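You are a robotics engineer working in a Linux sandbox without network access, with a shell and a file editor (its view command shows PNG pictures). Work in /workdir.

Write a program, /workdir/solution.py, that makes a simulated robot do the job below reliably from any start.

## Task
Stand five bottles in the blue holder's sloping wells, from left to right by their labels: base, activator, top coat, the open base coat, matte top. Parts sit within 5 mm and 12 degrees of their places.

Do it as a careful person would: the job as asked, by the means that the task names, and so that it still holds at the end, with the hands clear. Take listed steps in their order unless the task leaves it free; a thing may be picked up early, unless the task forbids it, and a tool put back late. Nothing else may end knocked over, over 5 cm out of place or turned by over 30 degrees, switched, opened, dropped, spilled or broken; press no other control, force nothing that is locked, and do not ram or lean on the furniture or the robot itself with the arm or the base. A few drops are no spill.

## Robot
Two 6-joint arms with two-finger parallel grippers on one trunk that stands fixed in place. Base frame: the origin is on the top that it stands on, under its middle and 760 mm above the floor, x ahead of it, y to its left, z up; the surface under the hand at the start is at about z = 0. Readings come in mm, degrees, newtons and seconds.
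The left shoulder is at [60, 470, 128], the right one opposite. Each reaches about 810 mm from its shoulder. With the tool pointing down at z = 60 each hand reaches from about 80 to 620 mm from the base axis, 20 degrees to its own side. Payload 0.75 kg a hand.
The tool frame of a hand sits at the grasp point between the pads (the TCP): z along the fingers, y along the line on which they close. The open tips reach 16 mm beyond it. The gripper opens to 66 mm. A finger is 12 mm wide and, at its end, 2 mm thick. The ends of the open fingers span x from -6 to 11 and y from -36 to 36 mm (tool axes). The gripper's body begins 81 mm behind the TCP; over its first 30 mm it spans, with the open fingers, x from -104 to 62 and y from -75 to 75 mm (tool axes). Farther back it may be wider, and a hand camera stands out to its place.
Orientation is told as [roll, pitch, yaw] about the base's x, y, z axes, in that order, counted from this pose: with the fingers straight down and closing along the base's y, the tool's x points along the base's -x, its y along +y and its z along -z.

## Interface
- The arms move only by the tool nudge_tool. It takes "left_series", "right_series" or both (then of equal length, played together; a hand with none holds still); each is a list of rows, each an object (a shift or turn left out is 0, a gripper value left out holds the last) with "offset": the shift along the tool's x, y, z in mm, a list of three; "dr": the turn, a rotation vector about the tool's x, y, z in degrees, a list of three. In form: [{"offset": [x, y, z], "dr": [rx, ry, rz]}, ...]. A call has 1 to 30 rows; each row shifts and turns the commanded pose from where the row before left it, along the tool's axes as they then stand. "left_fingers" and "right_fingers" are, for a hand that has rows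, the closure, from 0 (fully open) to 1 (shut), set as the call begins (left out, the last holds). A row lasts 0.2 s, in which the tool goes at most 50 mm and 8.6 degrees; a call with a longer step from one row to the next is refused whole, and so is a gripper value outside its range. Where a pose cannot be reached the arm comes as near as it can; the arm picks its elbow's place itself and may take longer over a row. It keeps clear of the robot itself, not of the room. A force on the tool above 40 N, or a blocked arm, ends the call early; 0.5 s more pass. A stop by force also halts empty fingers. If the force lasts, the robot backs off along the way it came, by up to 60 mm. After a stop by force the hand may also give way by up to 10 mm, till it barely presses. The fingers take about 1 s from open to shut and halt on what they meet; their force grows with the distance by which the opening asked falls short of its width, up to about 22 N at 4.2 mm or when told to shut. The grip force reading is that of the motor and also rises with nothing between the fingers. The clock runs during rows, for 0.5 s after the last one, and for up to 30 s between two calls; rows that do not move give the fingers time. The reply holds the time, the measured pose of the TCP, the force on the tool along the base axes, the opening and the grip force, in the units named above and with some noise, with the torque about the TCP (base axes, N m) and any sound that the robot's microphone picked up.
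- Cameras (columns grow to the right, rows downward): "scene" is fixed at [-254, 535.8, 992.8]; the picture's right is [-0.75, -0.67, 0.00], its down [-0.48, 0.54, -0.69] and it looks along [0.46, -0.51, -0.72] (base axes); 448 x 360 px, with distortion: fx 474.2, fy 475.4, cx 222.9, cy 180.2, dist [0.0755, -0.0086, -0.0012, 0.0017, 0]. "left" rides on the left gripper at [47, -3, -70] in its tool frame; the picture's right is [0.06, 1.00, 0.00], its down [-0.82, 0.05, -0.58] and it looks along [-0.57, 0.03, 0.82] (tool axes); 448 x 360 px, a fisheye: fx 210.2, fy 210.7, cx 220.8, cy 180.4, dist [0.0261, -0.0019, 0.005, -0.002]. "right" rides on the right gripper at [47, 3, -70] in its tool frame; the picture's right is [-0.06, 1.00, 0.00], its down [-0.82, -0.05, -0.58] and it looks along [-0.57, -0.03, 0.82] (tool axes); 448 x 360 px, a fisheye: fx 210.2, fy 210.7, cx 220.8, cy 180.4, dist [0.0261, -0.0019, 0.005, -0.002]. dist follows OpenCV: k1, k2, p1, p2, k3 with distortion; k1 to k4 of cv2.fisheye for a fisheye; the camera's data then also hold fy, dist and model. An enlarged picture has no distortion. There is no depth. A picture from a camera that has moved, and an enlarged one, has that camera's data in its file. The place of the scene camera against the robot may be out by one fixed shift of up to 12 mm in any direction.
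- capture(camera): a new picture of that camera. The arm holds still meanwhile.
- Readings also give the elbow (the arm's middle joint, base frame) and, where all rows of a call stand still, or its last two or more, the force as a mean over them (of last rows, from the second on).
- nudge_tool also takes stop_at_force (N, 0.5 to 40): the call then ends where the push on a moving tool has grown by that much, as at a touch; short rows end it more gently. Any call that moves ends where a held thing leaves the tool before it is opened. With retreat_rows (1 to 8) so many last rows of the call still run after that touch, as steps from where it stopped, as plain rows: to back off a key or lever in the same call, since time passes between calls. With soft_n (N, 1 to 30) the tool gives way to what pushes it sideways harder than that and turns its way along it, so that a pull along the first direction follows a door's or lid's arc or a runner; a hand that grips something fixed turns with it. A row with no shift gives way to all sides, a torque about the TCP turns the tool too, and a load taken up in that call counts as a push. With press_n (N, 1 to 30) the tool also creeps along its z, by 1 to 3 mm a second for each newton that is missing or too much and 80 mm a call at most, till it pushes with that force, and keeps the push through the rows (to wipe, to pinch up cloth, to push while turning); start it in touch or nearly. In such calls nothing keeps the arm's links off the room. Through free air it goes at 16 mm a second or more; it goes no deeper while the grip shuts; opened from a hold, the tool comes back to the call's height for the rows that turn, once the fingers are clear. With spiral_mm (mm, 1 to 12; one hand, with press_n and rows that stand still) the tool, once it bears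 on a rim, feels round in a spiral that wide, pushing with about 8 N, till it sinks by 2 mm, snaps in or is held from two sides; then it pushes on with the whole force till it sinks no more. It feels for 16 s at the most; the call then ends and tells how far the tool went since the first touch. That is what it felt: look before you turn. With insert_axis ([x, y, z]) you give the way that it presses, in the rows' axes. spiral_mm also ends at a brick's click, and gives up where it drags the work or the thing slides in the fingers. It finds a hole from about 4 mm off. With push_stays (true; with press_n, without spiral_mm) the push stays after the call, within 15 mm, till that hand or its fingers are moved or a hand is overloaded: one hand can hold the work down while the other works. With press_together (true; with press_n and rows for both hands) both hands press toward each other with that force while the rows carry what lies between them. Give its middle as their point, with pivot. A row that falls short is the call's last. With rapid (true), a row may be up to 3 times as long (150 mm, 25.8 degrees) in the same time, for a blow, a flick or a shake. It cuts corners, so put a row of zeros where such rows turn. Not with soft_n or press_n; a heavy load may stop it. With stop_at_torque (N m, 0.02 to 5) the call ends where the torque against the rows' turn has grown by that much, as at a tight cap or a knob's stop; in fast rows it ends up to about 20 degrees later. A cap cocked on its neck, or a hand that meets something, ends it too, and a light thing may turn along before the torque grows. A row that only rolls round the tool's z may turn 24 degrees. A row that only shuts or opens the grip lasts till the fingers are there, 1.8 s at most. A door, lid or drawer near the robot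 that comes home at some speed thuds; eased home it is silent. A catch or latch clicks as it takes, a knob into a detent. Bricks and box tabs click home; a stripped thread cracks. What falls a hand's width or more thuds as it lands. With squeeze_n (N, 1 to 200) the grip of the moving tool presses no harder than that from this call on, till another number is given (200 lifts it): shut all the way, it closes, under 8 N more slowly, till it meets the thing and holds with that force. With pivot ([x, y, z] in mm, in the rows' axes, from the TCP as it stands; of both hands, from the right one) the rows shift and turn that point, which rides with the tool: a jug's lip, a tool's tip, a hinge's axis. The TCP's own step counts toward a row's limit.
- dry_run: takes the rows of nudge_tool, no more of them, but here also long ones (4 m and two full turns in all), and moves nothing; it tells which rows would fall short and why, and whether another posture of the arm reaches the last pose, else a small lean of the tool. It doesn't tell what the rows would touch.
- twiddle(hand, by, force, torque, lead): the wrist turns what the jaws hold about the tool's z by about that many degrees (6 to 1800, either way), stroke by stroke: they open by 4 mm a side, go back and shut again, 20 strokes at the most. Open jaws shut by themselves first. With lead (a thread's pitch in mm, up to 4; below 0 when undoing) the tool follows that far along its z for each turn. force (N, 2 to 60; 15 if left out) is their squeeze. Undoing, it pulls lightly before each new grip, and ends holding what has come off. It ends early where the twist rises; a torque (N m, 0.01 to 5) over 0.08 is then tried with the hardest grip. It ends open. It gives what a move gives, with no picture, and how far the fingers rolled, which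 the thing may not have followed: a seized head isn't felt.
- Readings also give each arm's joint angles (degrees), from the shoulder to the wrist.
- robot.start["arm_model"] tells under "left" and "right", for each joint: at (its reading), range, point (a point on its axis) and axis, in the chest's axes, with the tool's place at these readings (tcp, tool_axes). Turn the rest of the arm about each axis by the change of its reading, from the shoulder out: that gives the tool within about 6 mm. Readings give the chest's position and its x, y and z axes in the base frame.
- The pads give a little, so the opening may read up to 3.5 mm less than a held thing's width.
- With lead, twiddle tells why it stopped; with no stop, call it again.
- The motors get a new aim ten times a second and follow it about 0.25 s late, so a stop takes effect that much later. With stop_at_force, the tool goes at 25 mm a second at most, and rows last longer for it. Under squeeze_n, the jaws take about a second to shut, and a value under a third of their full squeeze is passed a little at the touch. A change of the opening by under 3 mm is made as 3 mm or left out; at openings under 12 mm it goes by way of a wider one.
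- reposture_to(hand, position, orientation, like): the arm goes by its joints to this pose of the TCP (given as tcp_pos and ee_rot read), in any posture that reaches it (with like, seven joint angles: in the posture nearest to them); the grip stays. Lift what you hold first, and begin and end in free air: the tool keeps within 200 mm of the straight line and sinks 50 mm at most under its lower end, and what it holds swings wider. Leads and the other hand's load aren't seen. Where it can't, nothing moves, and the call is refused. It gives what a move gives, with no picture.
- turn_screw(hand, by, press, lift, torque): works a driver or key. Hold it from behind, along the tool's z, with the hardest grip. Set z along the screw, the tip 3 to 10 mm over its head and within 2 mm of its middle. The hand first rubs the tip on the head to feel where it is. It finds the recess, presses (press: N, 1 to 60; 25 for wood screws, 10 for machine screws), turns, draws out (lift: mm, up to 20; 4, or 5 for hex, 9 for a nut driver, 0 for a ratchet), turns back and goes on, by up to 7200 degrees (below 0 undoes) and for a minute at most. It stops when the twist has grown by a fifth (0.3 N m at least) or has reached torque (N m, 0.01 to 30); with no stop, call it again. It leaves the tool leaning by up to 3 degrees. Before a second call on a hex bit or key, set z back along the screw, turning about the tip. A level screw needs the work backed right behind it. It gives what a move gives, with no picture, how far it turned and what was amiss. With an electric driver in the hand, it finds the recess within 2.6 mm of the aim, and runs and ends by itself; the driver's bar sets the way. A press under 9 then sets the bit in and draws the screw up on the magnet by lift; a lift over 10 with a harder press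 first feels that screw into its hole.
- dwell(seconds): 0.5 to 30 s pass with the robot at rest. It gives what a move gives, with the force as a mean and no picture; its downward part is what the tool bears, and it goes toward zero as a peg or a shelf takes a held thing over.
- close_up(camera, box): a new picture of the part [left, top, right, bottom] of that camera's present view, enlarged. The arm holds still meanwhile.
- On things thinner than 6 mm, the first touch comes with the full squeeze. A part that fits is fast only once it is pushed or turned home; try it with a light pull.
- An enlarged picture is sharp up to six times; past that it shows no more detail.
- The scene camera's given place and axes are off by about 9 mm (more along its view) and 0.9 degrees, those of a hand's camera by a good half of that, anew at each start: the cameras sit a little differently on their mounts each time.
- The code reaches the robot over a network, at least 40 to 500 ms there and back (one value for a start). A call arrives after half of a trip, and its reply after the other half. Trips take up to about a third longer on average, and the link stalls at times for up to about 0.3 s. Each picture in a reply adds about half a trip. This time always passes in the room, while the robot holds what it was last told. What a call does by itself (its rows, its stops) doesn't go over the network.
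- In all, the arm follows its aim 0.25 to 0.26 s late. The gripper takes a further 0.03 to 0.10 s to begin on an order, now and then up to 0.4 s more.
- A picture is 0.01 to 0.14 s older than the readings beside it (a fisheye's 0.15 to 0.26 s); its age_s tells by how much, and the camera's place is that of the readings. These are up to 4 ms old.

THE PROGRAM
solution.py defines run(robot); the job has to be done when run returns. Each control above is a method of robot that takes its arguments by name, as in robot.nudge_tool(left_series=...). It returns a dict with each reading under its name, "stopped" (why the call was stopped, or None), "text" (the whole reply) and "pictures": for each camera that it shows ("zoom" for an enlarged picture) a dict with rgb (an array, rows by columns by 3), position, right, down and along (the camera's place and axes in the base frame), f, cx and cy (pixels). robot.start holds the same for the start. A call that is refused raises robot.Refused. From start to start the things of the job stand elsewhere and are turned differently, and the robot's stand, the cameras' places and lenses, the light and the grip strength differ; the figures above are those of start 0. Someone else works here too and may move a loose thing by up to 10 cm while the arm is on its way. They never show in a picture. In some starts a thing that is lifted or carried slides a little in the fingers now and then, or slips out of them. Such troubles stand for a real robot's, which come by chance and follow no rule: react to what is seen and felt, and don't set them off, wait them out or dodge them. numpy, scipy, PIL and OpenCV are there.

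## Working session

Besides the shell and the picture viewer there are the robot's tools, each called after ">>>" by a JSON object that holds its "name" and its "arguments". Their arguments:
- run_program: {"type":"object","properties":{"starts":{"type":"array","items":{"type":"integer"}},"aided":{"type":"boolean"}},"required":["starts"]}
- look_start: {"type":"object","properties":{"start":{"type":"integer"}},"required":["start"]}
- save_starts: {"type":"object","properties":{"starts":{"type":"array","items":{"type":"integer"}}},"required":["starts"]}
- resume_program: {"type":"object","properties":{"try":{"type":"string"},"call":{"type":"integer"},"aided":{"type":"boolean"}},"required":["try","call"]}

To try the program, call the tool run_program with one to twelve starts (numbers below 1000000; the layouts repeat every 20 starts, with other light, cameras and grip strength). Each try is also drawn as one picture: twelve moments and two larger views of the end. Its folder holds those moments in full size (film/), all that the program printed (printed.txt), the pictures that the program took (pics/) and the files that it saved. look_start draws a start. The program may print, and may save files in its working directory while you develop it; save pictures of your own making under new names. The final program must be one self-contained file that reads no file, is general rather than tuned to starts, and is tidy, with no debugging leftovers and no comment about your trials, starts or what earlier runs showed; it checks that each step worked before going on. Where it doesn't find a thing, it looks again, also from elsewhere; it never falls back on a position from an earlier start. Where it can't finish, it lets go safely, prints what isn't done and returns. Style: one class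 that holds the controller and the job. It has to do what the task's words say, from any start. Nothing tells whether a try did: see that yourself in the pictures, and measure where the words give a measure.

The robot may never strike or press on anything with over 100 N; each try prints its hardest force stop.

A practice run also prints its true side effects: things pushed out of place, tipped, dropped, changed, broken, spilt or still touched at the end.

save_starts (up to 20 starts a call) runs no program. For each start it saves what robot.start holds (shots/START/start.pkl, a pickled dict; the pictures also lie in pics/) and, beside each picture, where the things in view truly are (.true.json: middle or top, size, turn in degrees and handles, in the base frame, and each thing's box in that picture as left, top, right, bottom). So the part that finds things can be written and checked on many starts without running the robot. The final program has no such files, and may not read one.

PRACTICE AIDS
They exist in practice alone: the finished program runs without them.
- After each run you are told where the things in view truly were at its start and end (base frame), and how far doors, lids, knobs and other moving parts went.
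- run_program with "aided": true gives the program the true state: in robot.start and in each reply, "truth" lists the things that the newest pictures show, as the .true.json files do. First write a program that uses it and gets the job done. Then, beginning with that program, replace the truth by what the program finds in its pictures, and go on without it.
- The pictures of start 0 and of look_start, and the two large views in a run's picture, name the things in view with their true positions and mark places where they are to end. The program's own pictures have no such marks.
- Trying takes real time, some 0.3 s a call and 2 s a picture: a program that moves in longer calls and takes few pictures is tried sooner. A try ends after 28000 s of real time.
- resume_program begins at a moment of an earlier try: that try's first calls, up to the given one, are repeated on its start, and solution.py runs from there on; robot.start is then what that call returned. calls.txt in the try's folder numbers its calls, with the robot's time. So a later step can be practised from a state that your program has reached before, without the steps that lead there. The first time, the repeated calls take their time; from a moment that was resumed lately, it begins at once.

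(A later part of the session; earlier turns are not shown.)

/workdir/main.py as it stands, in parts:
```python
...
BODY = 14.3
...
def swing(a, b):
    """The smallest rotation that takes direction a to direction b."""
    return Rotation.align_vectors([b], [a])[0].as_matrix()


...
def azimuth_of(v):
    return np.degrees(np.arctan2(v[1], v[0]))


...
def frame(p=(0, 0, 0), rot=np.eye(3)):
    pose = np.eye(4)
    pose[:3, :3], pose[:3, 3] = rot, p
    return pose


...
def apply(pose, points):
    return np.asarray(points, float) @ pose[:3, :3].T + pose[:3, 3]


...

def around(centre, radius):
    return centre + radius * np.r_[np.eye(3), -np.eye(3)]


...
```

```bash
cd /workdir; sed -n 860,1260p main.py
```

```text
        cap = colour(8, [52, 56, 60, 64], 12)
        return (band[0] > 1.3 * band[2] and band[1] > 1.1 * band[2]
                and (shoulder[1] > band[1]) == (shape is PALE) and (cap[0] < 0.55 * band[0]) == (shape is not OPEN))

    # ------------------------------------------------------------------ finding the bottles

    def bottle(self, label):
        return next((bottle for bottle in self.bottles if bottle.label == label), None)

    def forget(self, *bottles):
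        self.bottles = [kept for kept in self.bottles if not any(kept is bottle for bottle in bottles)]

    def is_new(self, pose, within):
        middle = apply(pose, BODY * Z)
        return all(norm((apply(bottle.pose, BODY * Z) - middle)[:2]) > within for bottle in self.bottles)

    def name(self, bottle, label):
        self.forget(self.bottle(label))
        bottle.label, bottle.number = label, list(LABELS).index(label)

    def measure_new(self, arm, point):
        """Measures the unknown bottle that stands, or after a mishap lies, nearest to the point.
        It gets no shape if it is none of the five."""
        view, guesses = self.look(arm), []
        for axes in [[Z], heading(np.arange(0, 360, 15))][:1 + self.mishap]:
            spots = [spot for spot in self.spot_bottles(view, axes, point) if self.is_new(spot.pose, 26)]
            if spots:
                guesses.append(max(spots, key=lambda spot: spot.score - norm(spot.pose[:3, 3] - point) / 150).pose)
        if not guesses:
            return None, view
        view = self.look(arm, np.vstack([self.box_of(guess, PALE, 12) for guess in guesses]))
        guesses += [twisted(guess, np.r_[0, 0, 0, yaw * Z]) for guess in guesses[1:] for yaw in (-10, 10)]
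        fits = [(*self.fit_bottle(view, shape, guesses, (8, 4), 14), shape) for shape in SHAPES]
        pose, share, shape = max(fits, key=lambda fit: fit[1])
        if share < 0.6:
            return None, view
        if share < 0.76 or not self.has_colours(view, pose, shape):
            shape = None
        return Record(pose=self.level(view, pose), shape=shape, label=None, seated=False), view

    def inspect(self, point):
        """Takes a near look at what was spotted here, from more sides until its label can be read."""
        bottle = None
        for azimuth in (10, 50, -35, 90, -75, 130, -115):
            offsets = np.array([0, -15, 15] + [-30, 30, -50, 50] * (bottle is None))
            arm = self.go_and_see(self.arms, point * [1, 1, 0] + 45 * Z, azimuth + offsets, 105)
            if arm is None:
                continue
            self.forget(bottle)
            seen, view = self.measure_new(arm, point)
            bottle = seen or bottle
            if bottle is None:
                return
            self.bottles.append(bottle)
            point = bottle.pose[:3, 3]
            label = seen and seen.shape and self.read_label(view, seen)
            if label:
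                self.name(bottle, label)
            if label or bottle.shape is None or bottle.pose[2, 2] < 0.7:
                return

    def name_last_of_shape(self):
        """A bottle whose label cannot be seen is known if it is the only one left of its shape."""
        for shape in SHAPES:
            labels = [label for label in LABELS if LABELS[label].shape is shape and not self.bottle(label)]
            unnamed = [bottle for bottle in self.bottles if bottle.shape is shape and not bottle.label]
            if len(labels) == len(unnamed) == 1:
                self.name(unnamed[0], labels[0])

    def find_bottles(self):
        """Looks over the table from one station after another until every bottle is known."""
        axes = np.r_[[Z], heading(np.arange(0, 360, 30))][:None if self.mishap else 1]
        self.forget(*[bottle for bottle in self.bottles if not bottle.label])
        for station in STATIONS:
            spots = [spot for arm in self.arms[::-1] if self.visit(arm, station)
                     for spot in self.spot_bottles(self.look(arm), axes)]
            tried = []
            for spot in sorted(spots, key=lambda spot: norm(spot.pose[:2, 3]) / 500 - spot.score):
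                point = apply(spot.pose, BODY * Z)
                if self.is_new(spot.pose, 35) and all(norm(point - other) > 25 for other in tried):
                    tried.append(point)
                    self.inspect(point)
                    self.name_last_of_shape()
                if all(map(self.bottle, LABELS)):
                    return

    # ------------------------------------------------------------------ planning

    @staticmethod
    def grasp_pose(bottle, azimuth, tilt, back=0.0):
        """Tool pose on the bottle's cap or neck, tilted against its axis, this far before the grasp."""
        rot = swing(Z, bottle.pose[:3, 2]) @ pointing(azimuth, tilt)
        return frame(apply(bottle.pose, bottle.shape.grip * Z), rot) @ frame(-(7 + back) * Z)

    @staticmethod
    def holding(hold, target, spin):
        """Tool pose that brings a bottle held like this to the target, the hand spun round the bottle."""
        rot = target[:3, :3] @ pointing(spin, angle(-hold[:3, 2], Z))
        rot = swing(rot @ hold[:3, 2], target[:3, 2]) @ rot
        return frame(target[:3, 3] - rot @ hold[:3, 3], rot)

    def insertion(self, hold, number, spin):
        """Tool poses with the bottle high over its well, lined up with it and in it."""
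        over = self.well_pose(number, DESCENT[0][0])
        return [self.holding(hold, target, spin) for target in (shifted(over, [-15, 0, 35]), over, self.well_pose(number))]

    def spins(self, arm, bottle, hold):
        """The spins with which this arm might put the bottle in, and their costs."""
        spins = np.arange(-80, 81, 8)
        stages = [self.insertion(hold, bottle.number, spin) for spin in spins]
        return spins, self.cost(arm, stages, 28, bottle) + (spins / 60) ** 2

    @staticmethod
    def facing_cost(hold, spins):
        """Favours the spins that bring the label to the front."""
        side = azimuth_of(hold[2, :2])
        return abs(wrapped(spins - side)) / 150

    def plan(self, bottle):
        """Arms, azimuths and tilts with which the bottle can be taken and put in, the best first.
        A grasp that was tried before counts as worse."""
        lying, options = bottle.pose[2, 2] < 0.7, []
        azimuths = [azimuth_of(bottle.pose[:3, 2])] if lying else np.arange(-120, 121, 8)
        for arm in self.arms:
            for tilt in (62, 70, 78, 86) if lying else (30, 36, 42, 48, 55):
                stages = [[self.grasp_pose(bottle, azimuth, tilt, back) for back in (0, 30, 85)]
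                          for azimuth in azimuths]
                holds = [inv(stage[0]) @ bottle.pose for stage in stages]
                spins, costs = self.spins(arm, bottle, holds[0])
                for azimuth, hold, cost in zip(azimuths, holds, self.cost(arm, stages, 34, bottle)):
                    cost += (costs + self.facing_cost(hold, spins)).min() + abs(tilt - 42) / 50
                    cost += sum(0.5 + 0.2 * (abs(azimuth - earlier) < 12) for label, used, earlier in self.grasps
                                if label == bottle.label and used is arm)
                    if np.isfinite(cost):
                        options.append((cost, arm, azimuth, tilt))
        return [option[1:] for option in sorted(options, key=lambda option: option[0])]

    # ------------------------------------------------------------------ handling a bottle

    def measure_free(self, arm, bottle, search):
        """Measures a bottle that the hand is nearing; forgets it if it is not there any more."""
        view = self.look(arm, self.box_of(bottle.pose, bottle.shape, search + 3))
        pose, share = self.fit_bottle(view, bottle.shape, [bottle.pose], (6, search / 12), search)
        found = share > (0.55 if distance(pose, bottle.pose) < search else 0.7)
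        if found:
            bottle.pose = self.level(view, pose)
        if not found or self.read_label(view, bottle) not in (None, bottle.label):
            self.forget(bottle)
            raise RuntimeError("it is not where it was")

    def look_at_load(self, arm, well=None):
        """A picture of the held bottle, with room below its foot or with the well at this pose."""
        bottle = arm.load
        if arm.gap < bottle.shape.width[0]:
            raise RuntimeError("it has slipped out of the fingers")
        below = around((bottle.pose if well is None else well)[:3, 3], 45)
        return self.look(arm, np.r_[self.box_of(bottle.pose, bottle.shape, 6), below])

    def band_in_place(self, view, pose, shape, slack=0.9):
        """Whether the edge of a bottle's orange band shows within the slack of where the pose puts it."""
        eye = apply(inv(pose), view.pose[:3, 3])
        rows = self.bottle_outline(shape, eye)
        rows = self.unhidden(rows[(rows[:, 9:] == FROM_ORANGE).all(1)], pose, eye)
        rows, uv, normals = self.in_picture(view, pose, rows, self.cover(view))
        if len(rows) < 5:
            return False
        pixels = view.fx / norm(eye - shape.band * Z)
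        offsets, strength = self.find_edges(view, uv, normals, rows[:, 9:], (3 + slack) * pixels)
        inside = sample(view.rgb, (uv + (offsets[:, None] - 0.5 * pixels) * normals)[None])[0]
        return np.mean((abs(offsets) < slack * pixels) & (strength > 6) & (inside[:, 0] > 1.15 * inside[:, 2])) > 0.6

    def measure_held(self, view):
        """Measures how the bottle sits in the fingers, where it may have slid or swung."""
        arm = view.arm
        bottle, tool = arm.load, self.pose_of(arm)
        pose, share = self.fit_bottle(view, bottle.shape, [bottle.pose], (2, 0.7), 0)
        if share < 0.8 or not self.band_in_place(view, pose, bottle.shape):
            guesses = [tool @ frame(7 * Z, turn(pivot * Y)) @ frame(-7 * Z) @ arm.hold @ frame(-slide * Z)
                       for slide in range(-4, 25, 4) for pivot in (0, -10, 10, -20, 20, 32)]
            slid, slid_share = self.fit_bottle(view, bottle.shape, guesses, (3, 3), 2)
            if slid_share > share + 0.1 or not self.band_in_place(view, pose, bottle.shape):
                pose, share = slid, slid_share
        if share < 0.5 or not self.band_in_place(view, pose, bottle.shape):
            raise RuntimeError("it cannot be made out in the fingers")
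        arm.hold, bottle.pose = inv(tool) @ pose, pose

    def note_strangers(self, arm, bottle):
        """Notes what stands near the bottle, where nothing is known, as a thing to avoid; whether any does."""
        spots = [spot for spot in self.spot_bottles(self.look(arm), [Z])
                 if spot.score > 0.85 and distance(spot.pose, bottle.pose) < 170 and self.is_new(spot.pose, 45)]
        self.bottles += [Record(pose=spot.pose, shape=None, label=None, seated=False) for spot in spots]
        return bool(spots)

    def approach(self, bottle):
        """Brings a hand before the bottle, with a free way to it; gives arm, azimuth and tilt."""
        for _ in range(3):
            for arm, azimuth, tilt in self.plan(bottle)[:12]:
                if self.travel(arm, self.grasp_pose(bottle, azimuth, tilt, 85),
                               [self.grasp_pose(bottle, azimuth, tilt)], opening=34):
                    break
            else:
                break
            self.measure_free(arm, bottle, 30)
            if not self.note_strangers(arm, bottle):
                self.grasps.append((bottle.label, arm, azimuth))
                return arm, azimuth, tilt
        raise RuntimeError("no hand can take it to its well")

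    def grip(self, arm, bottle, azimuth, tilt):
        """Closes in on the bottle, looking after every step, and shuts the fingers on it."""
        for back in (30, 8, 0, 0, 0):
            if bottle.pose[2, 2] < 0.7:
                azimuth = azimuth_of(bottle.pose[:3, 2])
            self.glide(arm, self.grasp_pose(bottle, azimuth, tilt, back), 60 if back > 8 else 30)
            self.measure_free(arm, bottle, 9 if back > 8 else 4)
            off = (inv(self.pose_of(arm)) @ self.grasp_pose(bottle, azimuth, tilt))[:3, 3]
            if (abs(off) < [2.6, 1.6, 2.6]).all():
                break
        if norm(off) > 6:
            raise RuntimeError("the hand does not get to it")
        self.set_fingers(arm, 0)
        if not bottle.shape.width[0] < arm.gap < bottle.shape.width[1]:
            raise RuntimeError("the fingers did not get hold of it")
        bottle.rest = frame(apply(bottle.pose, BODY * Z) - BODY * Z)
        arm.load, arm.hold = bottle, inv(self.pose_of(arm)) @ bottle.pose

    def pick(self, bottle):
        """Takes the bottle and lifts it, anew if it slides too far in the fingers; gives the arm."""
        arm, azimuth, tilt = self.approach(bottle)
        for may_regrip in (True, True, False):
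            self.grip(arm, bottle, azimuth, tilt)
            first_hold, upright = arm.hold, bottle.pose[2, 2] > 0.98
            self.glide(arm, shifted(self.pose_of(arm), 45 * Z), 60)
            self.measure_held(self.look_at_load(arm))
            slide = -(inv(first_hold) @ arm.hold)[2, 3]
            if not (may_regrip and upright and slide > bottle.shape.spare):
                return arm
            self.glide(arm, self.holding(arm.hold, bottle.rest, azimuth), 30)
            self.let_go(arm)

    def bring(self, arm):
        """Carries the bottle to high over its well and measures the holder there; gives the spin."""
        bottle = arm.load
        for _ in range(3):
            spins, costs = self.spins(arm, bottle, arm.hold)
            costs += self.facing_cost(arm.hold, spins)
            for spin in spins[costs.argsort()[:np.isfinite(costs).sum()]]:
                high, *then = self.insertion(arm.hold, bottle.number, spin)
                if self.travel(arm, high, then):
                    break
            else:
                raise RuntimeError("this hand cannot reach the well")
            expected, hold, view = self.holder, arm.hold, self.look_at_load(arm)
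            if not self.band_in_place(view, bottle.pose, bottle.shape):
                self.measure_held(view)
            view = self.look(arm, np.vstack([around(well, 40) for well in apply(self.holder, WELLS)]))
            if not (self.measure_holder(view, expected, 25) or self.sight_holder(arm)):
                break
            if (distance(self.holder, expected) < 25 and angle(self.holder[:3, 0], expected[:3, 0]) < 10
                    and distance(arm.hold, hold) < 8):
                return spin
        self.holder_found = False
        raise RuntimeError("the holder is not where it was")

    def insert(self, arm, spin):
        """Lines the bottle up with its well and lowers it in, looking at both after every step."""
        bottle, step = arm.load, 0
        for _ in range(18):
            height, back, slack = DESCENT[step]
            target = self.well_pose(bottle.number, height, back)
            self.glide(arm, self.holding(arm.hold, target, spin), 30 if step else 50)
            view = self.look_at_load(arm, self.well_pose(bottle.number, min(height, 0)))
            steady = self.band_in_place(view, bottle.pose, bottle.shape)
            if not (step or steady):
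                self.measure_held(view)
            seen = self.measure_holder(view, self.holder, 2 if step else 8)
            if not (step or seen):
                self.holder_found = False
                raise RuntimeError("its well cannot be made out")
            if step and not (steady and (seen or height < 0)):
                step = 0
                continue
            off = (inv(self.well_pose(bottle.number, height, back)) @ bottle.pose)[:3, 3]
            if height + off[2] < -12:
                return
            if height < 0 and off[2] > 7:
                step = 2
            elif norm(off[:2]) < slack:
                step = min(step + 1, len(DESCENT) - 1)
        raise RuntimeError("it does not go into its well")

    def let_go(self, arm):
        """Opens the fingers a little and draws the hand back along them."""
        arm.load = None
        self.set_fingers(arm, max(arm.gap + 14, 28))
        self.glide(arm, self.pose_of(arm) @ frame(-45 * Z), 60)

    def shows_in_well(self, arm, bottle):
        seat = self.well_pose(bottle.number)
        view = self.look(arm, np.r_[self.box_of(seat, bottle.shape, 12), around(seat[:3, 3], 60)])
        self.measure_holder(view, self.holder, 2)
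        bottle.pose = self.well_pose(bottle.number)
        return self.band_in_place(view, bottle.pose, bottle.shape, 4)

    def check_seat(self, arm, bottle):
        """Looks, if need be from a second place, whether the bottle sits in its well; forgets it if not."""
        self.forget(bottle)
        if not (self.shows_in_well(arm, bottle) or self.face_holder(arm) and self.shows_in_well(arm, bottle)):
            raise RuntimeError(f"{bottle.label} is not in its well")
        bottle.seated = True
        self.bottles.append(bottle)

    def back_out(self, arm, spin):
        """Draws the bottle out of its well and up."""
        high, over, _ = self.insertion(arm.hold, arm.load.number, spin)
        for pose in (over, high):
            self.glide(arm, pose, 40)

    def put_back(self, arm):
        """Stands the held bottle where it was taken from."""
        bottle, spins = arm.load, np.arange(-120, 121, 15)
        downs = [self.holding(arm.hold, bottle.rest, spin) for spin in spins]
        stages = [[shifted(down, 25 * Z), down, down @ frame(-45 * Z)] for down in downs]
        for k in (self.cost(arm, stages, 30, bottle) + abs(spins) / 200).argsort()[:12]:
            above, down, away = stages[k]
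            if self.travel(arm, above, [down, away]):
                self.glide(arm, down, 25)
                self.let_go(arm)
                return
        raise RuntimeError(f"the {arm.name} hand finds no way to put {bottle.label} down")

    def free_hand(self, arm):
        """After a failed step: puts a held bottle back, lifts the open hand, and looks for a lost bottle."""
        lost = None
        if arm.load:
            self.set_fingers(arm, 0)
            if arm.gap > arm.load.shape.width[0]:
                self.put_back(arm)
            else:
                lost, arm.load = arm.load, None
                self.forget(lost)
        if self.lowest(arm, self.pose_of(arm)) < DARK.top + 10:
            self.set_fingers(arm, 34)
            self.glide(arm, self.raised(arm, self.pose_of(arm), OVER_BOTTLES), 60)
        if lost:
            self.check_seat(arm, lost)

    # ------------------------------------------------------------------ the job

    def rack(self, label):
        """Puts the bottle with this label into its well."""
        if any(arm.load for arm in self.arms):
            raise RuntimeError("a hand still holds a bottle")
        if not self.holder_found:
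            self.find_holder()
            self.align_arms()
        if not self.bottle(label):
            self.find_bottles()
        bottle = self.bottle(label)
        if not bottle:
            raise RuntimeError("it was not found")
        arm = self.pick(bottle)
        spin = self.bring(arm)
        try:
            self.insert(arm, spin)
        except RuntimeError:
            self.attempt("backing out", self.back_out, arm, spin)
            raise
        self.let_go(arm)
        self.check_seat(arm, bottle)

    def attempt(self, what, step, *arguments):
        try:
            step(*arguments)
            return True
        except (RuntimeError, self.robot.Refused) as trouble:
            print(f"{what}: {trouble}")
            return False

    def undone(self):
        return [label for label in LABELS if not (self.bottle(label) and self.bottle(label).seated)]

    def run(self):
        if all([self.attempt("getting ready", self.calibrate_camera, arm) for arm in self.arms]):
            for label in list(LABELS) * 2:
                for _ in range(3):
                    if label in self.undone() and not self.attempt(label, self.rack, label):
                        self.mishap = True
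                        for arm in self.arms:
                            self.attempt("letting go", self.free_hand, arm)
        for arm in self.arms:
            self.attempt("parking", self.park, arm)
        print("Not in their wells: " + ", ".join(self.undone()) if self.undone() else "All five bottles are in.")


def run(robot):
    BottleRacker(robot).run()
```

```bash
cd /workdir; cat trouble.py; cat dev3.py; cat t26.py | head -70; ls runs | tail -20
```

```text
# ---- simulated troubles
class Trouble(Dev):
    done=set()
    def once(s,k):
        if k in s.done: return False
        s.done.add(k); P('  TROUBLE',k,s.N()); print('trouble',k,s.N()); return True
    def bring(s,arm):
        b=arm.load
        if b.label in('top coat','matte top') and s.once('lay '+b.label):
            az=azimuth_of(s.pose_of(arm)[:3,1])-90
            place=np.array([250.,95,20]) if b.label=='top coat' else np.array([250.,-110,20])
            spin=(-10 if b.label=='top coat' else 50) if arm.name=='right' else -30
            tgt=frame(place,turn(spin*Z)@turn(68*Y))
            goal=s.holding(arm.hold,tgt,0)
            print('   lay',s.travel(arm,goal))
            s.set_fingers(arm,40); s.glide(arm,shifted(s.pose_of(arm),70*Z),80); s.set_fingers(arm,0)
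        return super().bring(arm)
def run(robot):
    robot=Log(robot)
    try: Trouble(robot).run()
    finally: robot.save()


import pickle, time, traceback
np.set_printoptions(suppress=True,linewidth=200,precision=2)
_out=open('dev.txt','w')
def P(*a): print(*a,file=_out,flush=True)
class Log:
    def __init__(s,robot): s._r=robot; s.start=robot.start; s.Refused=robot.Refused; s.log=[('start',{},robot.start)]
    def __getattr__(s,n):
        f=getattr(s._r,n)
        def g(**k):
            r=f(**k); s.log.append((n,k,r))
            if r.get('stopped'): P('   STOPPED',len(s.log)-1,r['stopped'])
            extra=[l for l in r['text'].split('\n') if n=='nudge_tool' and not l.startswith(('t:','left_','right_','chest','left joints','right joints'))]
            if extra: P('   TEXT',len(s.log)-1,extra)
            if n=='dry_run' and 'short' in r['text']: P('   DRY',len(s.log)-1,r['text'][:330])
            return r
        return g
    def save(s): pickle.dump(s.log,open('log.pkl','wb'))
def _pp(p): return f'{p[:3,3].round(1)} ax{p[:3,2].round(2)}'
def _hs(h):
    ax=h[:3,2]; t=-h[:3,3]; return np.array([np.degrees(np.arctan2(-ax[0],-ax[2])),np.degrees(np.arcsin(ax[1])),t@unit(np.cross(Y,ax)),t[1],t@ax]).round(1)
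class Dev(BottleRacker):
    def N(self): return len(self.robot.log)-1
    def draw(self,view,pose,outline,mask):
        if not hasattr(view,'dbg'): view.dbg=np.clip(view.rgb[...,::-1]**.8*3.03,0,255).astype(np.uint8).copy(); view.n=self.N()
        rows,uv,nr=self.in_picture(view,pose,outline(apply(inv(pose),view.pose[:3,3])),mask)
        if len(rows):
            o,s=self.find_edges(view,uv,nr,rows[:,9:],2.5)
            for (u,v),ok in zip(uv,(abs(o)<1)&(s>3)): cv2.circle(view.dbg,(int(u*8),int(v*8)),7,(0,255,0) if ok else (0,0,255),-1,cv2.LINE_AA,3)
        cv2.imwrite(f'fit{view.n:03d}.jpg',view.dbg)
    def fit(self,view,guess,outline,spread,search,mask):
        pose,share=super().fit(view,guess,outline,spread,search,mask)
        if outline==self.holder_outline: self.hf.append((share,pose,mask))
        if spread==(6,.15) and share>.6: P('   finger %.2f'%share,pose[:3,3])
        return pose,share
    def fit_bottle(self,view,shape,guesses,spread,search):
        pose,share=super().fit_bottle(view,shape,guesses,spread,search)
        self.draw(view,pose,lambda e:self.bottle_outline(shape,e),self.cover(view)); P('     fit',self.N(),shape.name,len(guesses),'%.2f'%share,twist(guesses[0],pose).round(1),_pp(pose))
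        return pose,share
    def spot_bottles(self,view,axes,near=None):
        S=super().spot_bottles(view,axes,near)
        i=np.clip(view.rgb[...,::-1],0,255).astype(np.uint8).copy()
        for s in S:
            a,b=project(view,apply(s.pose,[[0,0,0],[0,0,s.shape.top]])).astype(int); cv2.line(i,tuple(a),tuple(b),(0,255,0),1); cv2.putText(i,f'{s.shape.name[0]}{s.score*100:.0f}',tuple(a),0,.4,(255,0,0),1)
        cv2.imwrite(f'spot{self.N():03d}_{len(axes)}.jpg',i)
        P('   spots',self.N(),' '.join(f'{s.shape.name[0]}{s.score:.2f}({s.pose[0,3]:.0f},{s.pose[1,3]:.0f}{"" if s.pose[2,2]>.5 else " L%.0f"%azimuth_of(s.pose[:3,2])})' for s in S)); return S
    def spot_holder(self,view):
        g=super().spot_holder(view); P('   spot_holder',self.N(),None if g is None else (g[:3,3],round(azimuth_of(g[:3,0])))); return g
    def has_colours(self,view,pose,shape):
        r=super().has_colours(view,pose,shape)
        c=lambda radius,heights,arc=9:(np.median(self.unrolled(view,pose,radius,np.linspace(-arc,arc,15),np.array(heights,float)).reshape(-1,3),0)+4).round().astype(int)
        P('     colours',shape.name,r,'band',c(BODY,shape.band-np.array([.6,1,1.4])),'sh',c(12.3,[34.5,35.5,36.5]),'cap',c(8,[52,56,60,64],12)); return r
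    def read_label(self,view,bottle):
        arcs,heights=np.arange(-20,20,1/PRINT_SCALE),np.arange(28.6,19.4,-1/PRINT_SCALE)
        strip=self.strokes(self.unrolled(view,bottle.pose,BODY,arcs,heights)[...,1].copy(),.25)
        sc=np.array([cv2.matchTemplate(strip,w,cv2.TM_CCOEFF_NORMED).max() for w in self.words.values()])
        r=super().read_label(view,bottle); P('     read',r,sc,'yaw %.0f'%(azimuth_of(bottle.pose[:3,0])-90)); return r
    def inspect(self,point): P('  inspect',self.N(),point); return super().inspect(point)
    def plan(self,b):
        t=time.time(); r=super().plan(b); P('  plan',b.label,_pp(b.pose),len(r),[(a.name,int(z),t_) for a,z,t_ in r[:3]],'%.1fs'%(time.time()-t)); return r
    def travel(self,arm,goal,then=(),opening=66):
        r=super().travel(arm,goal,then,opening); P('   travel',self.N(),arm.name,_pp(goal),r,'err',twist(self.pose_of(arm),goal).round(1) if r else '','lean',arm.lean[:2]); return r
    def glide(self,arm,goal,speed):
        super().glide(arm,goal,speed); P('    glide',self.N(),'err',twist(self.pose_of(arm),goal).round(1),'F',self.robot.log[-1][2][arm.name+'_contact_force'],'gap',arm.gap)
    def measure_held(self,view):
        arm=view.arm; h=arm.hold; super().measure_held(view); d=inv(h)@arm.hold; P('     hold',_hs(arm.hold))
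        if norm(d[:3,3])>4: print('   SLID',arm.load.label,self.N(),d[:3,3].round(1),np.degrees(d[:2,2]).round(1)); P('   SLID',d[:3,3])
    def band_in_place(self,view,pose,shape,slack=.9):
        r=super().band_in_place(view,pose,shape,slack)
        if not r: P('     BAND OFF',self.N())
        return r
    def measure_holder(self,view,guess,search):
        self.hf=[]; cam=view.pose; r=super().measure_holder(view,guess,search); b=view.arm.load
        share,pose,mask=max(self.hf,key=lambda f:f[0]); new=view.pose; view.pose=cam; self.draw(view,pose,self.holder_outline,mask); view.pose=new
        P('     holderfit',self.N(),' '.join('%.2f'%f[0] for f in self.hf),twist(guess,pose).round(1),self.holder[:3,3].round(1),*(lambda d:('REL',d[:3,3].round(1),np.degrees(d[:2,2]).round(1)))(inv(self.well_pose(b.number,0))@b.pose) if b else '')
        return r
    def note_strangers(self,arm,b):
        r=super().note_strangers(arm,b)
        if r: P('  STRANGER',self.N()); print('  stranger',self.N(),self.bottles[-1].pose[:3,3])
        return r
    def insert(self,arm,spin): P('  insert spin',spin); return super().insert(arm,spin)
    def align_arms(self): super().align_arms(); P('  shift',self.arms[0].shift,[a.lean for a in self.arms])
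    def rack(self,label): P('==',label,self.N()); return super().rack(label)
    def attempt(self,what,step,*a):
        r=super().attempt(what,step,*a)
        if not r: P('  FAILED',what,self.N()); print('    at call',self.N())
        return r
def run(robot):
    robot=Log(robot)
    try: Dev(robot).run()
    finally: robot.save()
exec(open('off2.py').read())
J.holder=frame([412,0,30])
def put(arm,pose):
    arm.read=pose; arm.q=J.inverse(arm,[pose])[0][0]
def two(arm,goal):
    start=J.pose_of(arm); a,b=J.raised(arm,start,108),J.raised(arm,goal,108)
    yaw=azimuth_of(b[:3,1])-azimuth_of(a[:3,1]); m=frame(b[:3,3],turn(yaw*Z)@a[:3,:3])
    m2=frame(a[:3,3],turn(yaw*Z)@a[:3,:3])
    return [J.line(arm,a,b,110),J.line(arm,a,m,110)+J.line(arm,m,b,110),J.line(arm,a,m2,110)+J.line(arm,m2,b,110)]
tot=np.zeros(3); N=0
for p in ([230,100],[230,0],[260,-110],[330,80]):
  for n in (0,1,2,4):
    out=''
    for az in range(-180,180,30):
        ax=heading(az); b=Record(pose=frame(np.r_[p,BODY]-20*ax,swing(Z,ax)),shape=PALE,label='x',number=n,seated=False)
        J.bottles=[b]+[Record(pose=J.well_pose(k),shape=PALE,label=str(k),number=k,seated=True) for k in range(n)]
        P=J.plan(b); best=np.full(3,9.); seen=set()
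        for arm,a,t in P:
            if arm.name in seen: continue
            seen.add(arm.name)
            g=J.grasp_pose(b,a,t); arm.load,arm.hold=b,inv(g)@b.pose; put(arm,shifted(g,45*Z))
            sp,c=J.spins(arm,b,arm.hold)
            for s in sp[c.argsort()[:min(3,np.isfinite(c).sum())]]:
                best=np.minimum(best,[J.strain(arm,pa[::2]).max() for pa in two(arm,J.insertion(arm.hold,n,s)[0])])
            arm.load=None
        out+=' '+''.join('+' if x<1.15 else '-' if x<9 else '.' for x in best); tot+=best<1.15; N+=1
    print(p,n,out)
print(tot/N)
013_start310
014_start304
014_start327
014_start330
015_start402
015_start405
015_start406
015_start408
015_start409
015_start411
015_start412
015_start413
015_start414
015_start415
016_start402
016_start415
017_start402
017_start411
018_start402
018_start405
```

```bash
cd /workdir; cp main.py main18.py; python3 - <<'E'
s=open('main.py').read()
def rep(a,b):
    global s
    assert s.count(a)==1,(s.count(a),a)
    s=s.replace(a,b)
rep('''def around(centre, radius):''','''def lies(pose):
    """Whether a bottle at this pose has fallen over."""
    return pose[2, 2] < 0.7


def around(centre, radius):''')
rep("bottle.shape is None or bottle.pose[2, 2] < 0.7:","bottle.shape is None or lies(bottle.pose):")
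rep('''    @staticmethod
    def holding(hold, target, spin):''','''    @staticmethod
    def grasp_azimuths(pose):
        """The sides from which a hand may hold a bottle at this pose."""
        return np.array([azimuth_of(pose[:3, 2])]) if lies(pose) else np.arange(-120, 121, 8)

    @staticmethod
    def holding(hold, target, spin):''')
rep('''        lying, options = bottle.pose[2, 2] < 0.7, []
        azimuths = [azimuth_of(bottle.pose[:3, 2])] if lying else np.arange(-120, 121, 8)
''','''        azimuths, options = self.grasp_azimuths(bottle.pose), []
''')
rep("(62, 70, 78, 86) if lying else","(62, 70, 78, 86) if lies(bottle.pose) else")
rep('''            if bottle.pose[2, 2] < 0.7:
                azimuth''','''            if lies(bottle.pose):
                azimuth''')
rep("bottle.rest = frame(apply(bottle.pose, BODY * Z) - BODY * Z)","bottle.rest = frame(bottle.pose[:3, 3], swing(Z, bottle.pose[:3, 2]))")
rep('''        """Stands the held bottle where it was taken from."""
        bottle, spins = arm.load, np.arange(-120, 121, 15)
''','''        """Sets the held bottle down where and how it was found."""
        bottle = arm.load
        spins = self.grasp_azimuths(bottle.rest)
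''')
rep("abs(spins) / 200).argsort()[:12]:","abs(spins) / 200).argsort()[:20]:")
open('main.py','w').write(s)
E
grep -n "FAILED\|travel\|plan\|==" runs/018_start402/dev.txt | sed -n '/top coat/,$p' | cut -c1-200 | head -60
```

```text
141:== top coat 119
142:  plan top coat [319.4 149.2   2.8] ax[0. 0. 1.] 147 [('right', 40, 42), ('right', 32, 48), ('right', 32, 42)] 0.7s
143:   travel 121 right [272.2 109.7 124.2] ax[ 0.51  0.43 -0.74] True err [ 1.  -0.8 -3.  -0.3  0.2 -0.4] lean [-3.28  0.51]
160:   travel 132 right [301.8  86.   48.2] ax[-0.42  0.07 -0.91] False err  lean [-3.55 -0.21]
162:   travel 137 right [422.6   0.4 156.4] ax[ 0.29  0.17 -0.94] True err [ 3.9  0.5 -3.1  0.1 -0.6  0.2] lean [-3.55 -0.21]
163:  FAILED top coat 137
166:   travel 141 right [335.4   6.5 133.9] ax[ 0.64 -0.03 -0.77] True err [ 0.5 -1.9 -0.1 -0.4 -0.1 -0.4] lean [-3.43 -0.24]
171:  FAILED letting go 144
172:== top coat 144
173:   travel 146 right [ 175. -130.  175.] ax[ 0.34  0.   -0.94] True err [-0.5  0.6 -3.6 -0.5  0.6 -0.1] lean [-2.84  0.73]
175:   travel 150 left [175. 130. 175.] ax[ 0.34  0.   -0.94] True err [ 0.6 -2.3  0.9 -0.3  0.6 -0.3] lean [-0.73 -2.05]
178:   travel 153 left [251.5 131.3 125.4] ax[ 0.63  0.11 -0.77] True err [ 0.8 -0.2  1.3 -0.2  0.1  0.2] lean [-0.73 -2.05]
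186:  plan top coat [320.8 147.4   3.1] ax[0. 0. 1.] 147 [('left', 32, 48), ('left', 24, 48), ('left', 40, 48)] 0.8s
187:   travel 157 left [262.8 111.2 117.6] ax[ 0.63  0.39 -0.67] True err [-0.1 -0.5  2.3 -0.3 -0.1  0.3] lean [-0.75 -2.64]
203:   travel 170 left [422.1  -2.1 150. ] ax[ 0.38 -0.11 -0.92] True err [ 0.7  0.1  0.2 -0.2 -0.   0.2] lean [-0.34 -2.65]
220:== base coat 187
221:  plan base coat [ 283.6 -143.2    1.7] ax[-0. -0.  1.] 110 [('right', 8, 42), ('right', 0, 42), ('right', -8, 42)] 0.7s
222:   travel 190 right [ 222.7 -151.7  119.1] ax[ 0.66  0.09 -0.74] True err [ 0.9  0.1  0.4 -0.3  0.3 -0.2] lean [-2.84  0.73]
240:   travel 203 right [444.6 -45.7 149.4] ax[ 0.24  0.26 -0.94] True err [-0.4 -1.9  1.1 -0.1 -0.2 -0. ] lean [-2.13  1.17]
257:== matte top 220
258:  plan matte top [213.7  30.9   2.6] ax[-0. -0.  1.] 98 [('right', 16, 42), ('right', 8, 42), ('right', 24, 42)] 0.7s
259:   travel 222 right [154.5  13.9 124. ] ax[ 0.64  0.18 -0.74] True err [-1.2 -0.7 -1.3 -0.2  0.4 -0.2] lean [-1.6   2.38]
276:   travel 235 right [283.7 -70.   45.1] ax[-0.28 -0.33 -0.9 ] True err [0.7 0.7 2.  0.1 0.2 0.2] lean [-1.76  1.51]
278:   travel 240 right [420.7 -80.1 153.2] ax[ 0.3  -0.01 -0.95] True err [ 1.8 -0.8  2.5  0.1 -0.4 -0.2] lean [-1.76  1.51]
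279:  FAILED matte top 240
282:   travel 244 right [332.8   5.5 132.4] ax[ 0.64 -0.02 -0.77] True err [-1.2  0.2  0.7  0.4  0.1 -0.1] lean [-1.77  1.48]
287:  FAILED letting go 247
288:== matte top 247
289:   travel 249 right [ 175. -130.  175.] ax[ 0.34  0.   -0.94] True err [ 1.8 -1.  -5.3 -1.   0.3 -0.5] lean [-2.8   0.65]
291:   travel 253 left [175. 130. 175.] ax[ 0.34  0.   -0.94] True err [ 0.4 -1.5 -0.4  0.2  0.4 -0.4] lean [-1.12 -2.21]
294:   travel 257 right [ 188.5 -120.7  125.4] ax[ 0.63  0.11 -0.77] True err [-0.2  0.9 -1.7 -0.4  0.5  0.2] lean [-2.8   0.65]
302:  plan matte top [ 256.3 -116.3   15.5] ax[0.65 0.76 0.  ] 3 [('right', 49, 78), ('left', 49, 78), ('right', 49, 86)] 0.3s
303:   travel 261 right [303.  -61.5 105.5] ax[-0.13 -0.16 -0.98] True err [-1.2 -0.8  0.5 -0.2  0.1  0.2] lean [-2.8   0.65]
318:  FAILED matte top 271
322:   travel 277 right [332.9   1.4 131. ] ax[ 0.64 -0.03 -0.77] True err [ 0.4  0.5  0.3 -0.3 -0.3  0.6] lean [-2.8   0.65]
327:  FAILED letting go 280
328:== matte top 280
329:   travel 282 right [ 175. -130.  175.] ax[ 0.34  0.   -0.94] True err [ 1.6  2.1 -0.1 -0.2  0.4  0. ] lean [-2.82  0.61]
331:   travel 286 left [175. 130. 175.] ax[ 0.34  0.   -0.94] True err [ 1.1 -0.   0.4 -0.2  0.5 -0.1] lean [-1.12 -2.21]
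334:   travel 290 right [ 188.5 -117.7  125.4] ax[ 0.63  0.11 -0.77] True err [ 4.5 -2.8 -2.7 -1.1  0.3 -0.6] lean [-2.82  0.61]
342:  plan matte top [ 256.8 -112.7   16. ] ax[0.63 0.78 0.  ] 3 [('left', 50, 78), ('right', 50, 78), ('right', 50, 86)] 0.3s
343:   travel 295 left [302.2 -56.9 106.1] ax[-0.13 -0.16 -0.98] True err [ 0.3 -0.1  7.8 -0.9  0.4 -0.1] lean [-1.12 -2.21]
366:   travel 310 left [420.2 -85.  147.1] ax[ 0.79 -0.16 -0.59] False err  lean [-1.12 -2.21]
367:   travel 310 left [420.2 -84.6 147.1] ax[ 0.76 -0.29 -0.58] False err  lean [-1.12 -2.21]
368:   travel 310 left [420.3 -84.1 147.1] ax[ 0.72 -0.42 -0.56] False err  lean [-1.12 -2.21]
369:  FAILED matte top 310
370:   travel 311 left [260.7 -91.7  78.4] ax[-0.48 -0.86 -0.19] False err  lean [-1.12 -2.21]
371:   travel 311 left [259.8 -91.5  78.4] ax[-0.24 -0.95 -0.19] False err  lean [-1.12 -2.21]
372:   travel 311 left [258.9 -91.5  78.4] ax[ 0.01 -0.98 -0.19] False err  lean [-1.12 -2.21]
373:   travel 311 left [258.  -91.8  78.4] ax[ 0.27 -0.94 -0.19] False err  lean [-1.12 -2.21]
374:   travel 311 left [257.3 -92.3  78.4] ax[ 0.5  -0.84 -0.19] False err  lean [-1.12 -2.21]
375:   travel 311 left [256.7 -93.   78.4] ax[ 0.7  -0.68 -0.19] False err  lean [-1.12 -2.21]
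376:   travel 311 left [256.3 -93.8  78.4] ax[ 0.86 -0.48 -0.19] False err  lean [-1.12 -2.21]
377:   travel 311 left [256.1 -94.6  78.4] ax[ 0.95 -0.24 -0.19] False err  lean [-1.12 -2.21]
378:   travel 311 left [256.1 -95.5  78.4] ax[ 0.98  0.01 -0.19] False err  lean [-1.12 -2.21]
379:   travel 311 left [256.4 -96.4  78.4] ax[ 0.94  0.27 -0.19] False err  lean [-1.12 -2.21]
380:   travel 311 left [256.9 -97.2  78.4] ax[ 0.84  0.5  -0.19] False err  lean [-1.12 -2.21]
381:   travel 311 left [257.6 -97.8  78.4] ax[ 0.68  0.7  -0.19] False err  lean [-1.12 -2.21]
382:  FAILED letting go 311
383:== matte top 311
```

```bash
cd /workdir; cat main.py dev3.py trouble.py > solution.py; cp solution.py sol19.py; python3 -c "import solution; print(solution.run)"
```

```text
<function run at 0x7f471d7c5e40>
```

>>> {"name": "run_program", "arguments": {"starts": [402,405]}}

```text
start 402: the program ran to its end; ended at 612 s after 433 calls; force stops 0; side effects: none; picture: runs/019_start402/film.png
truly, at the start (base frame, mm): dip base bottle middle [222.0, 105.0, 26.0], turned -60.0 degrees; activator bottle middle [211.0, -49.0, 26.0], turned -117.0 degrees; top coat bottle middle [313.0, 150.0, 26.0], turned -57.0 degrees; base coat gel bottle middle [283.0, -140.0, 26.0], turned -97.0 degrees; matte top coat bottle middle [212.0, 33.0, 26.0], turned -72.0 degrees; top coat brush cap middle [313.0, 150.0, 42.0], turned -57.0 degrees; lilac powder lid middle [325.0, 225.0, 28.0], turned -75.0 degrees; white powder lid middle [415.0, 235.0, 28.0], turned -65.0 degrees; green-stand nail tip middle [311.0, -246.0, 36.0], turned -20.0 degrees; activator brush cap middle [211.0, -49.0, 42.0], turned -117.0 degrees; base coat gel brush cap middle [349.0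, -57.0, 9.0], turned 11.0 degrees; lilac powder jar middle [325.0, 225.0, 15.0], turned -75.0 degrees; white powder jar middle [415.0, 235.0, 15.0], turned -65.0 degrees; gold-stand nail tip middle [236.0, -216.0, 36.0], turned -28.0 degrees; teal marble ink brush cap middle [435.0, -265.0, 40.0], turned -115.0 degrees; dip base brush cap middle [222.0, 105.0, 42.0], turned -60.0 degrees
truly, at the end (base frame, mm): dip base bottle middle [404.0, 83.0, 35.0], turned -86.0 degrees; activator bottle middle [427.0, 40.0, 35.0], turned -95.0 degrees; top coat bottle middle [403.0, 0.0, 35.0], turned -90.0 degrees; base coat gel bottle middle [426.0, -40.0, 35.0], turned -84.0 degrees; matte top coat bottle middle [270.0, -94.0, 15.0], turned -37.0 degrees; blue-stand nail tip middle [246.0, -335.0, 36.0], turned 5.0 degrees; silver-stand nail tip middle [229.0, -275.0, 36.0], turned -10.0 degrees; black-stand nail tip middle [326.0, -310.0, 36.0], turned 10.0 degrees; blue tip stand middle [245.0, -335.0, 18.0], turned 5.0 degrees; emery board middle [215.0, 430.0, 2.0], turned -87.0 degrees; silver tip stand middle [228.0, -275.0, 18.0], turned -10.0 degrees; nail art brush middle [215.0, -456.0, 4.0], turned 86.0 degrees; green-stand nail tip middle [311.0, -246.0, 36.0], turned -20.0 degrees; black tip stand middle [325.0, -310.0, 18.0], turned 10.0 degrees; buffing block middle [235.0, 265.0, 13.0], turned -102.0 degrees; dip tray middle [325.0, 325.0, 8.0], turned -10.0 degrees
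truly, parts that move: sanding bit turns from 0 (shut) to 360 (open) degrees: 0 at the start, 0 to 0 on the way, 0 at the end
trouble lay top coat 132
   lay False
top coat: it has slipped out of the fingers
    at call 137
letting go: top coat is not in its well
    at call 144
   SLID top coat 168 [  1.5   0.6 -20.3] [-1.2 -0.2]
trouble lay matte top 245
   lay True
matte top: it has slipped out of the fingers
    at call 252
letting go: matte top is not in its well
    at call 259
matte top: this hand cannot reach the well
    at call 285
matte top: its well cannot be made out
    at call 317
matte top: its well cannot be made out
    at call 361
matte top: this hand cannot reach the well
    at call 402
matte top: this hand cannot reach the well
    at call 423
Not in their wells: matte top

start 405: the program ran to its end; ended at 437 s after 310 calls; force stops 0; side effects: none; picture: runs/019_start405/film.png
truly, at the start (base frame, mm): dip base bottle middle [242.0, 112.0, 26.0], turned -56.0 degrees; activator bottle middle [224.0, -65.0, 26.0], turned -98.0 degrees; top coat bottle middle [319.0, 148.0, 26.0], turned -58.0 degrees; base coat gel bottle middle [293.0, -152.0, 26.0], turned -91.0 degrees; matte top coat bottle middle [202.0, -8.0, 26.0], turned -47.0 degrees; top coat brush cap middle [319.0, 148.0, 42.0], turned -58.0 degrees; dip base brush cap middle [242.0, 112.0, 42.0], turned -56.0 degrees; lilac powder lid middle [325.0, 225.0, 28.0], turned -75.0 degrees; green-stand nail tip middle [311.0, -246.0, 36.0], turned -20.0 degrees; activator brush cap middle [224.0, -65.0, 42.0], turned -98.0 degrees; lilac powder jar middle [325.0, 225.0, 15.0], turned -75.0 degrees; gold-stand nail tip middle [236.0, -216.0, 36.0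], turned -28.0 degrees; white powder lid middle [415.0, 235.0, 28.0], turned -65.0 degrees; teal marble ink brush cap middle [435.0, -265.0, 40.0], turned -115.0 degrees; matte top coat brush cap middle [202.0, -8.0, 40.0], turned -47.0 degrees; green tip stand middle [310.0, -245.0, 18.0], turned -20.0 degrees
truly, at the end (base frame, mm): dip base bottle middle [404.0, 83.0, 35.0], turned -85.0 degrees; activator bottle middle [427.0, 41.0, 35.0], turned -82.0 degrees; top coat bottle middle [403.0, 0.0, 35.0], turned -95.0 degrees; base coat gel bottle middle [426.0, -40.0, 35.0], turned -78.0 degrees; matte top coat bottle middle [403.0, -82.0, 35.0], turned -85.0 degrees; blue-stand nail tip middle [246.0, -335.0, 36.0], turned 5.0 degrees; silver-stand nail tip middle [229.0, -275.0, 36.0], turned -10.0 degrees; emery board middle [215.0, 430.0, 2.0], turned -87.0 degrees; blue tip stand middle [245.0, -335.0, 18.0], turned 5.0 degrees; black-stand nail tip middle [326.0, -310.0, 36.0], turned 10.0 degrees; dip tray middle [325.0, 325.0, 8.0], turned -10.0 degrees; buffing block middle [235.0, 265.0, 13.0], turned -102.0 degrees; nail art brush middle [215.0, -456.0, 4.0], turned 86.0 degrees; silver tip stand middle [228.0, -275.0, 18.0], turned -10.0 degrees; green-stand nail tip middle [311.0, -246.0, 36.0], turned -20.0 degrees; black tip stand middle [325.0, -310.0, 18.0], turned 10.0 degrees
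truly, parts that move: sanding bit turns from 0 (shut) to 360 (open) degrees: 0 at the start, 0 to 0 on the way, 0 at the end
trouble lay top coat 124
   lay False
top coat: it has slipped out of the fingers
    at call 129
letting go: top coat is not in its well
    at call 136
trouble lay matte top 227
   lay True
matte top: it has slipped out of the fingers
    at call 234
letting go: matte top is not in its well
    at call 241
matte top: this hand cannot reach the well
    at call 267
All five bottles are in.
```

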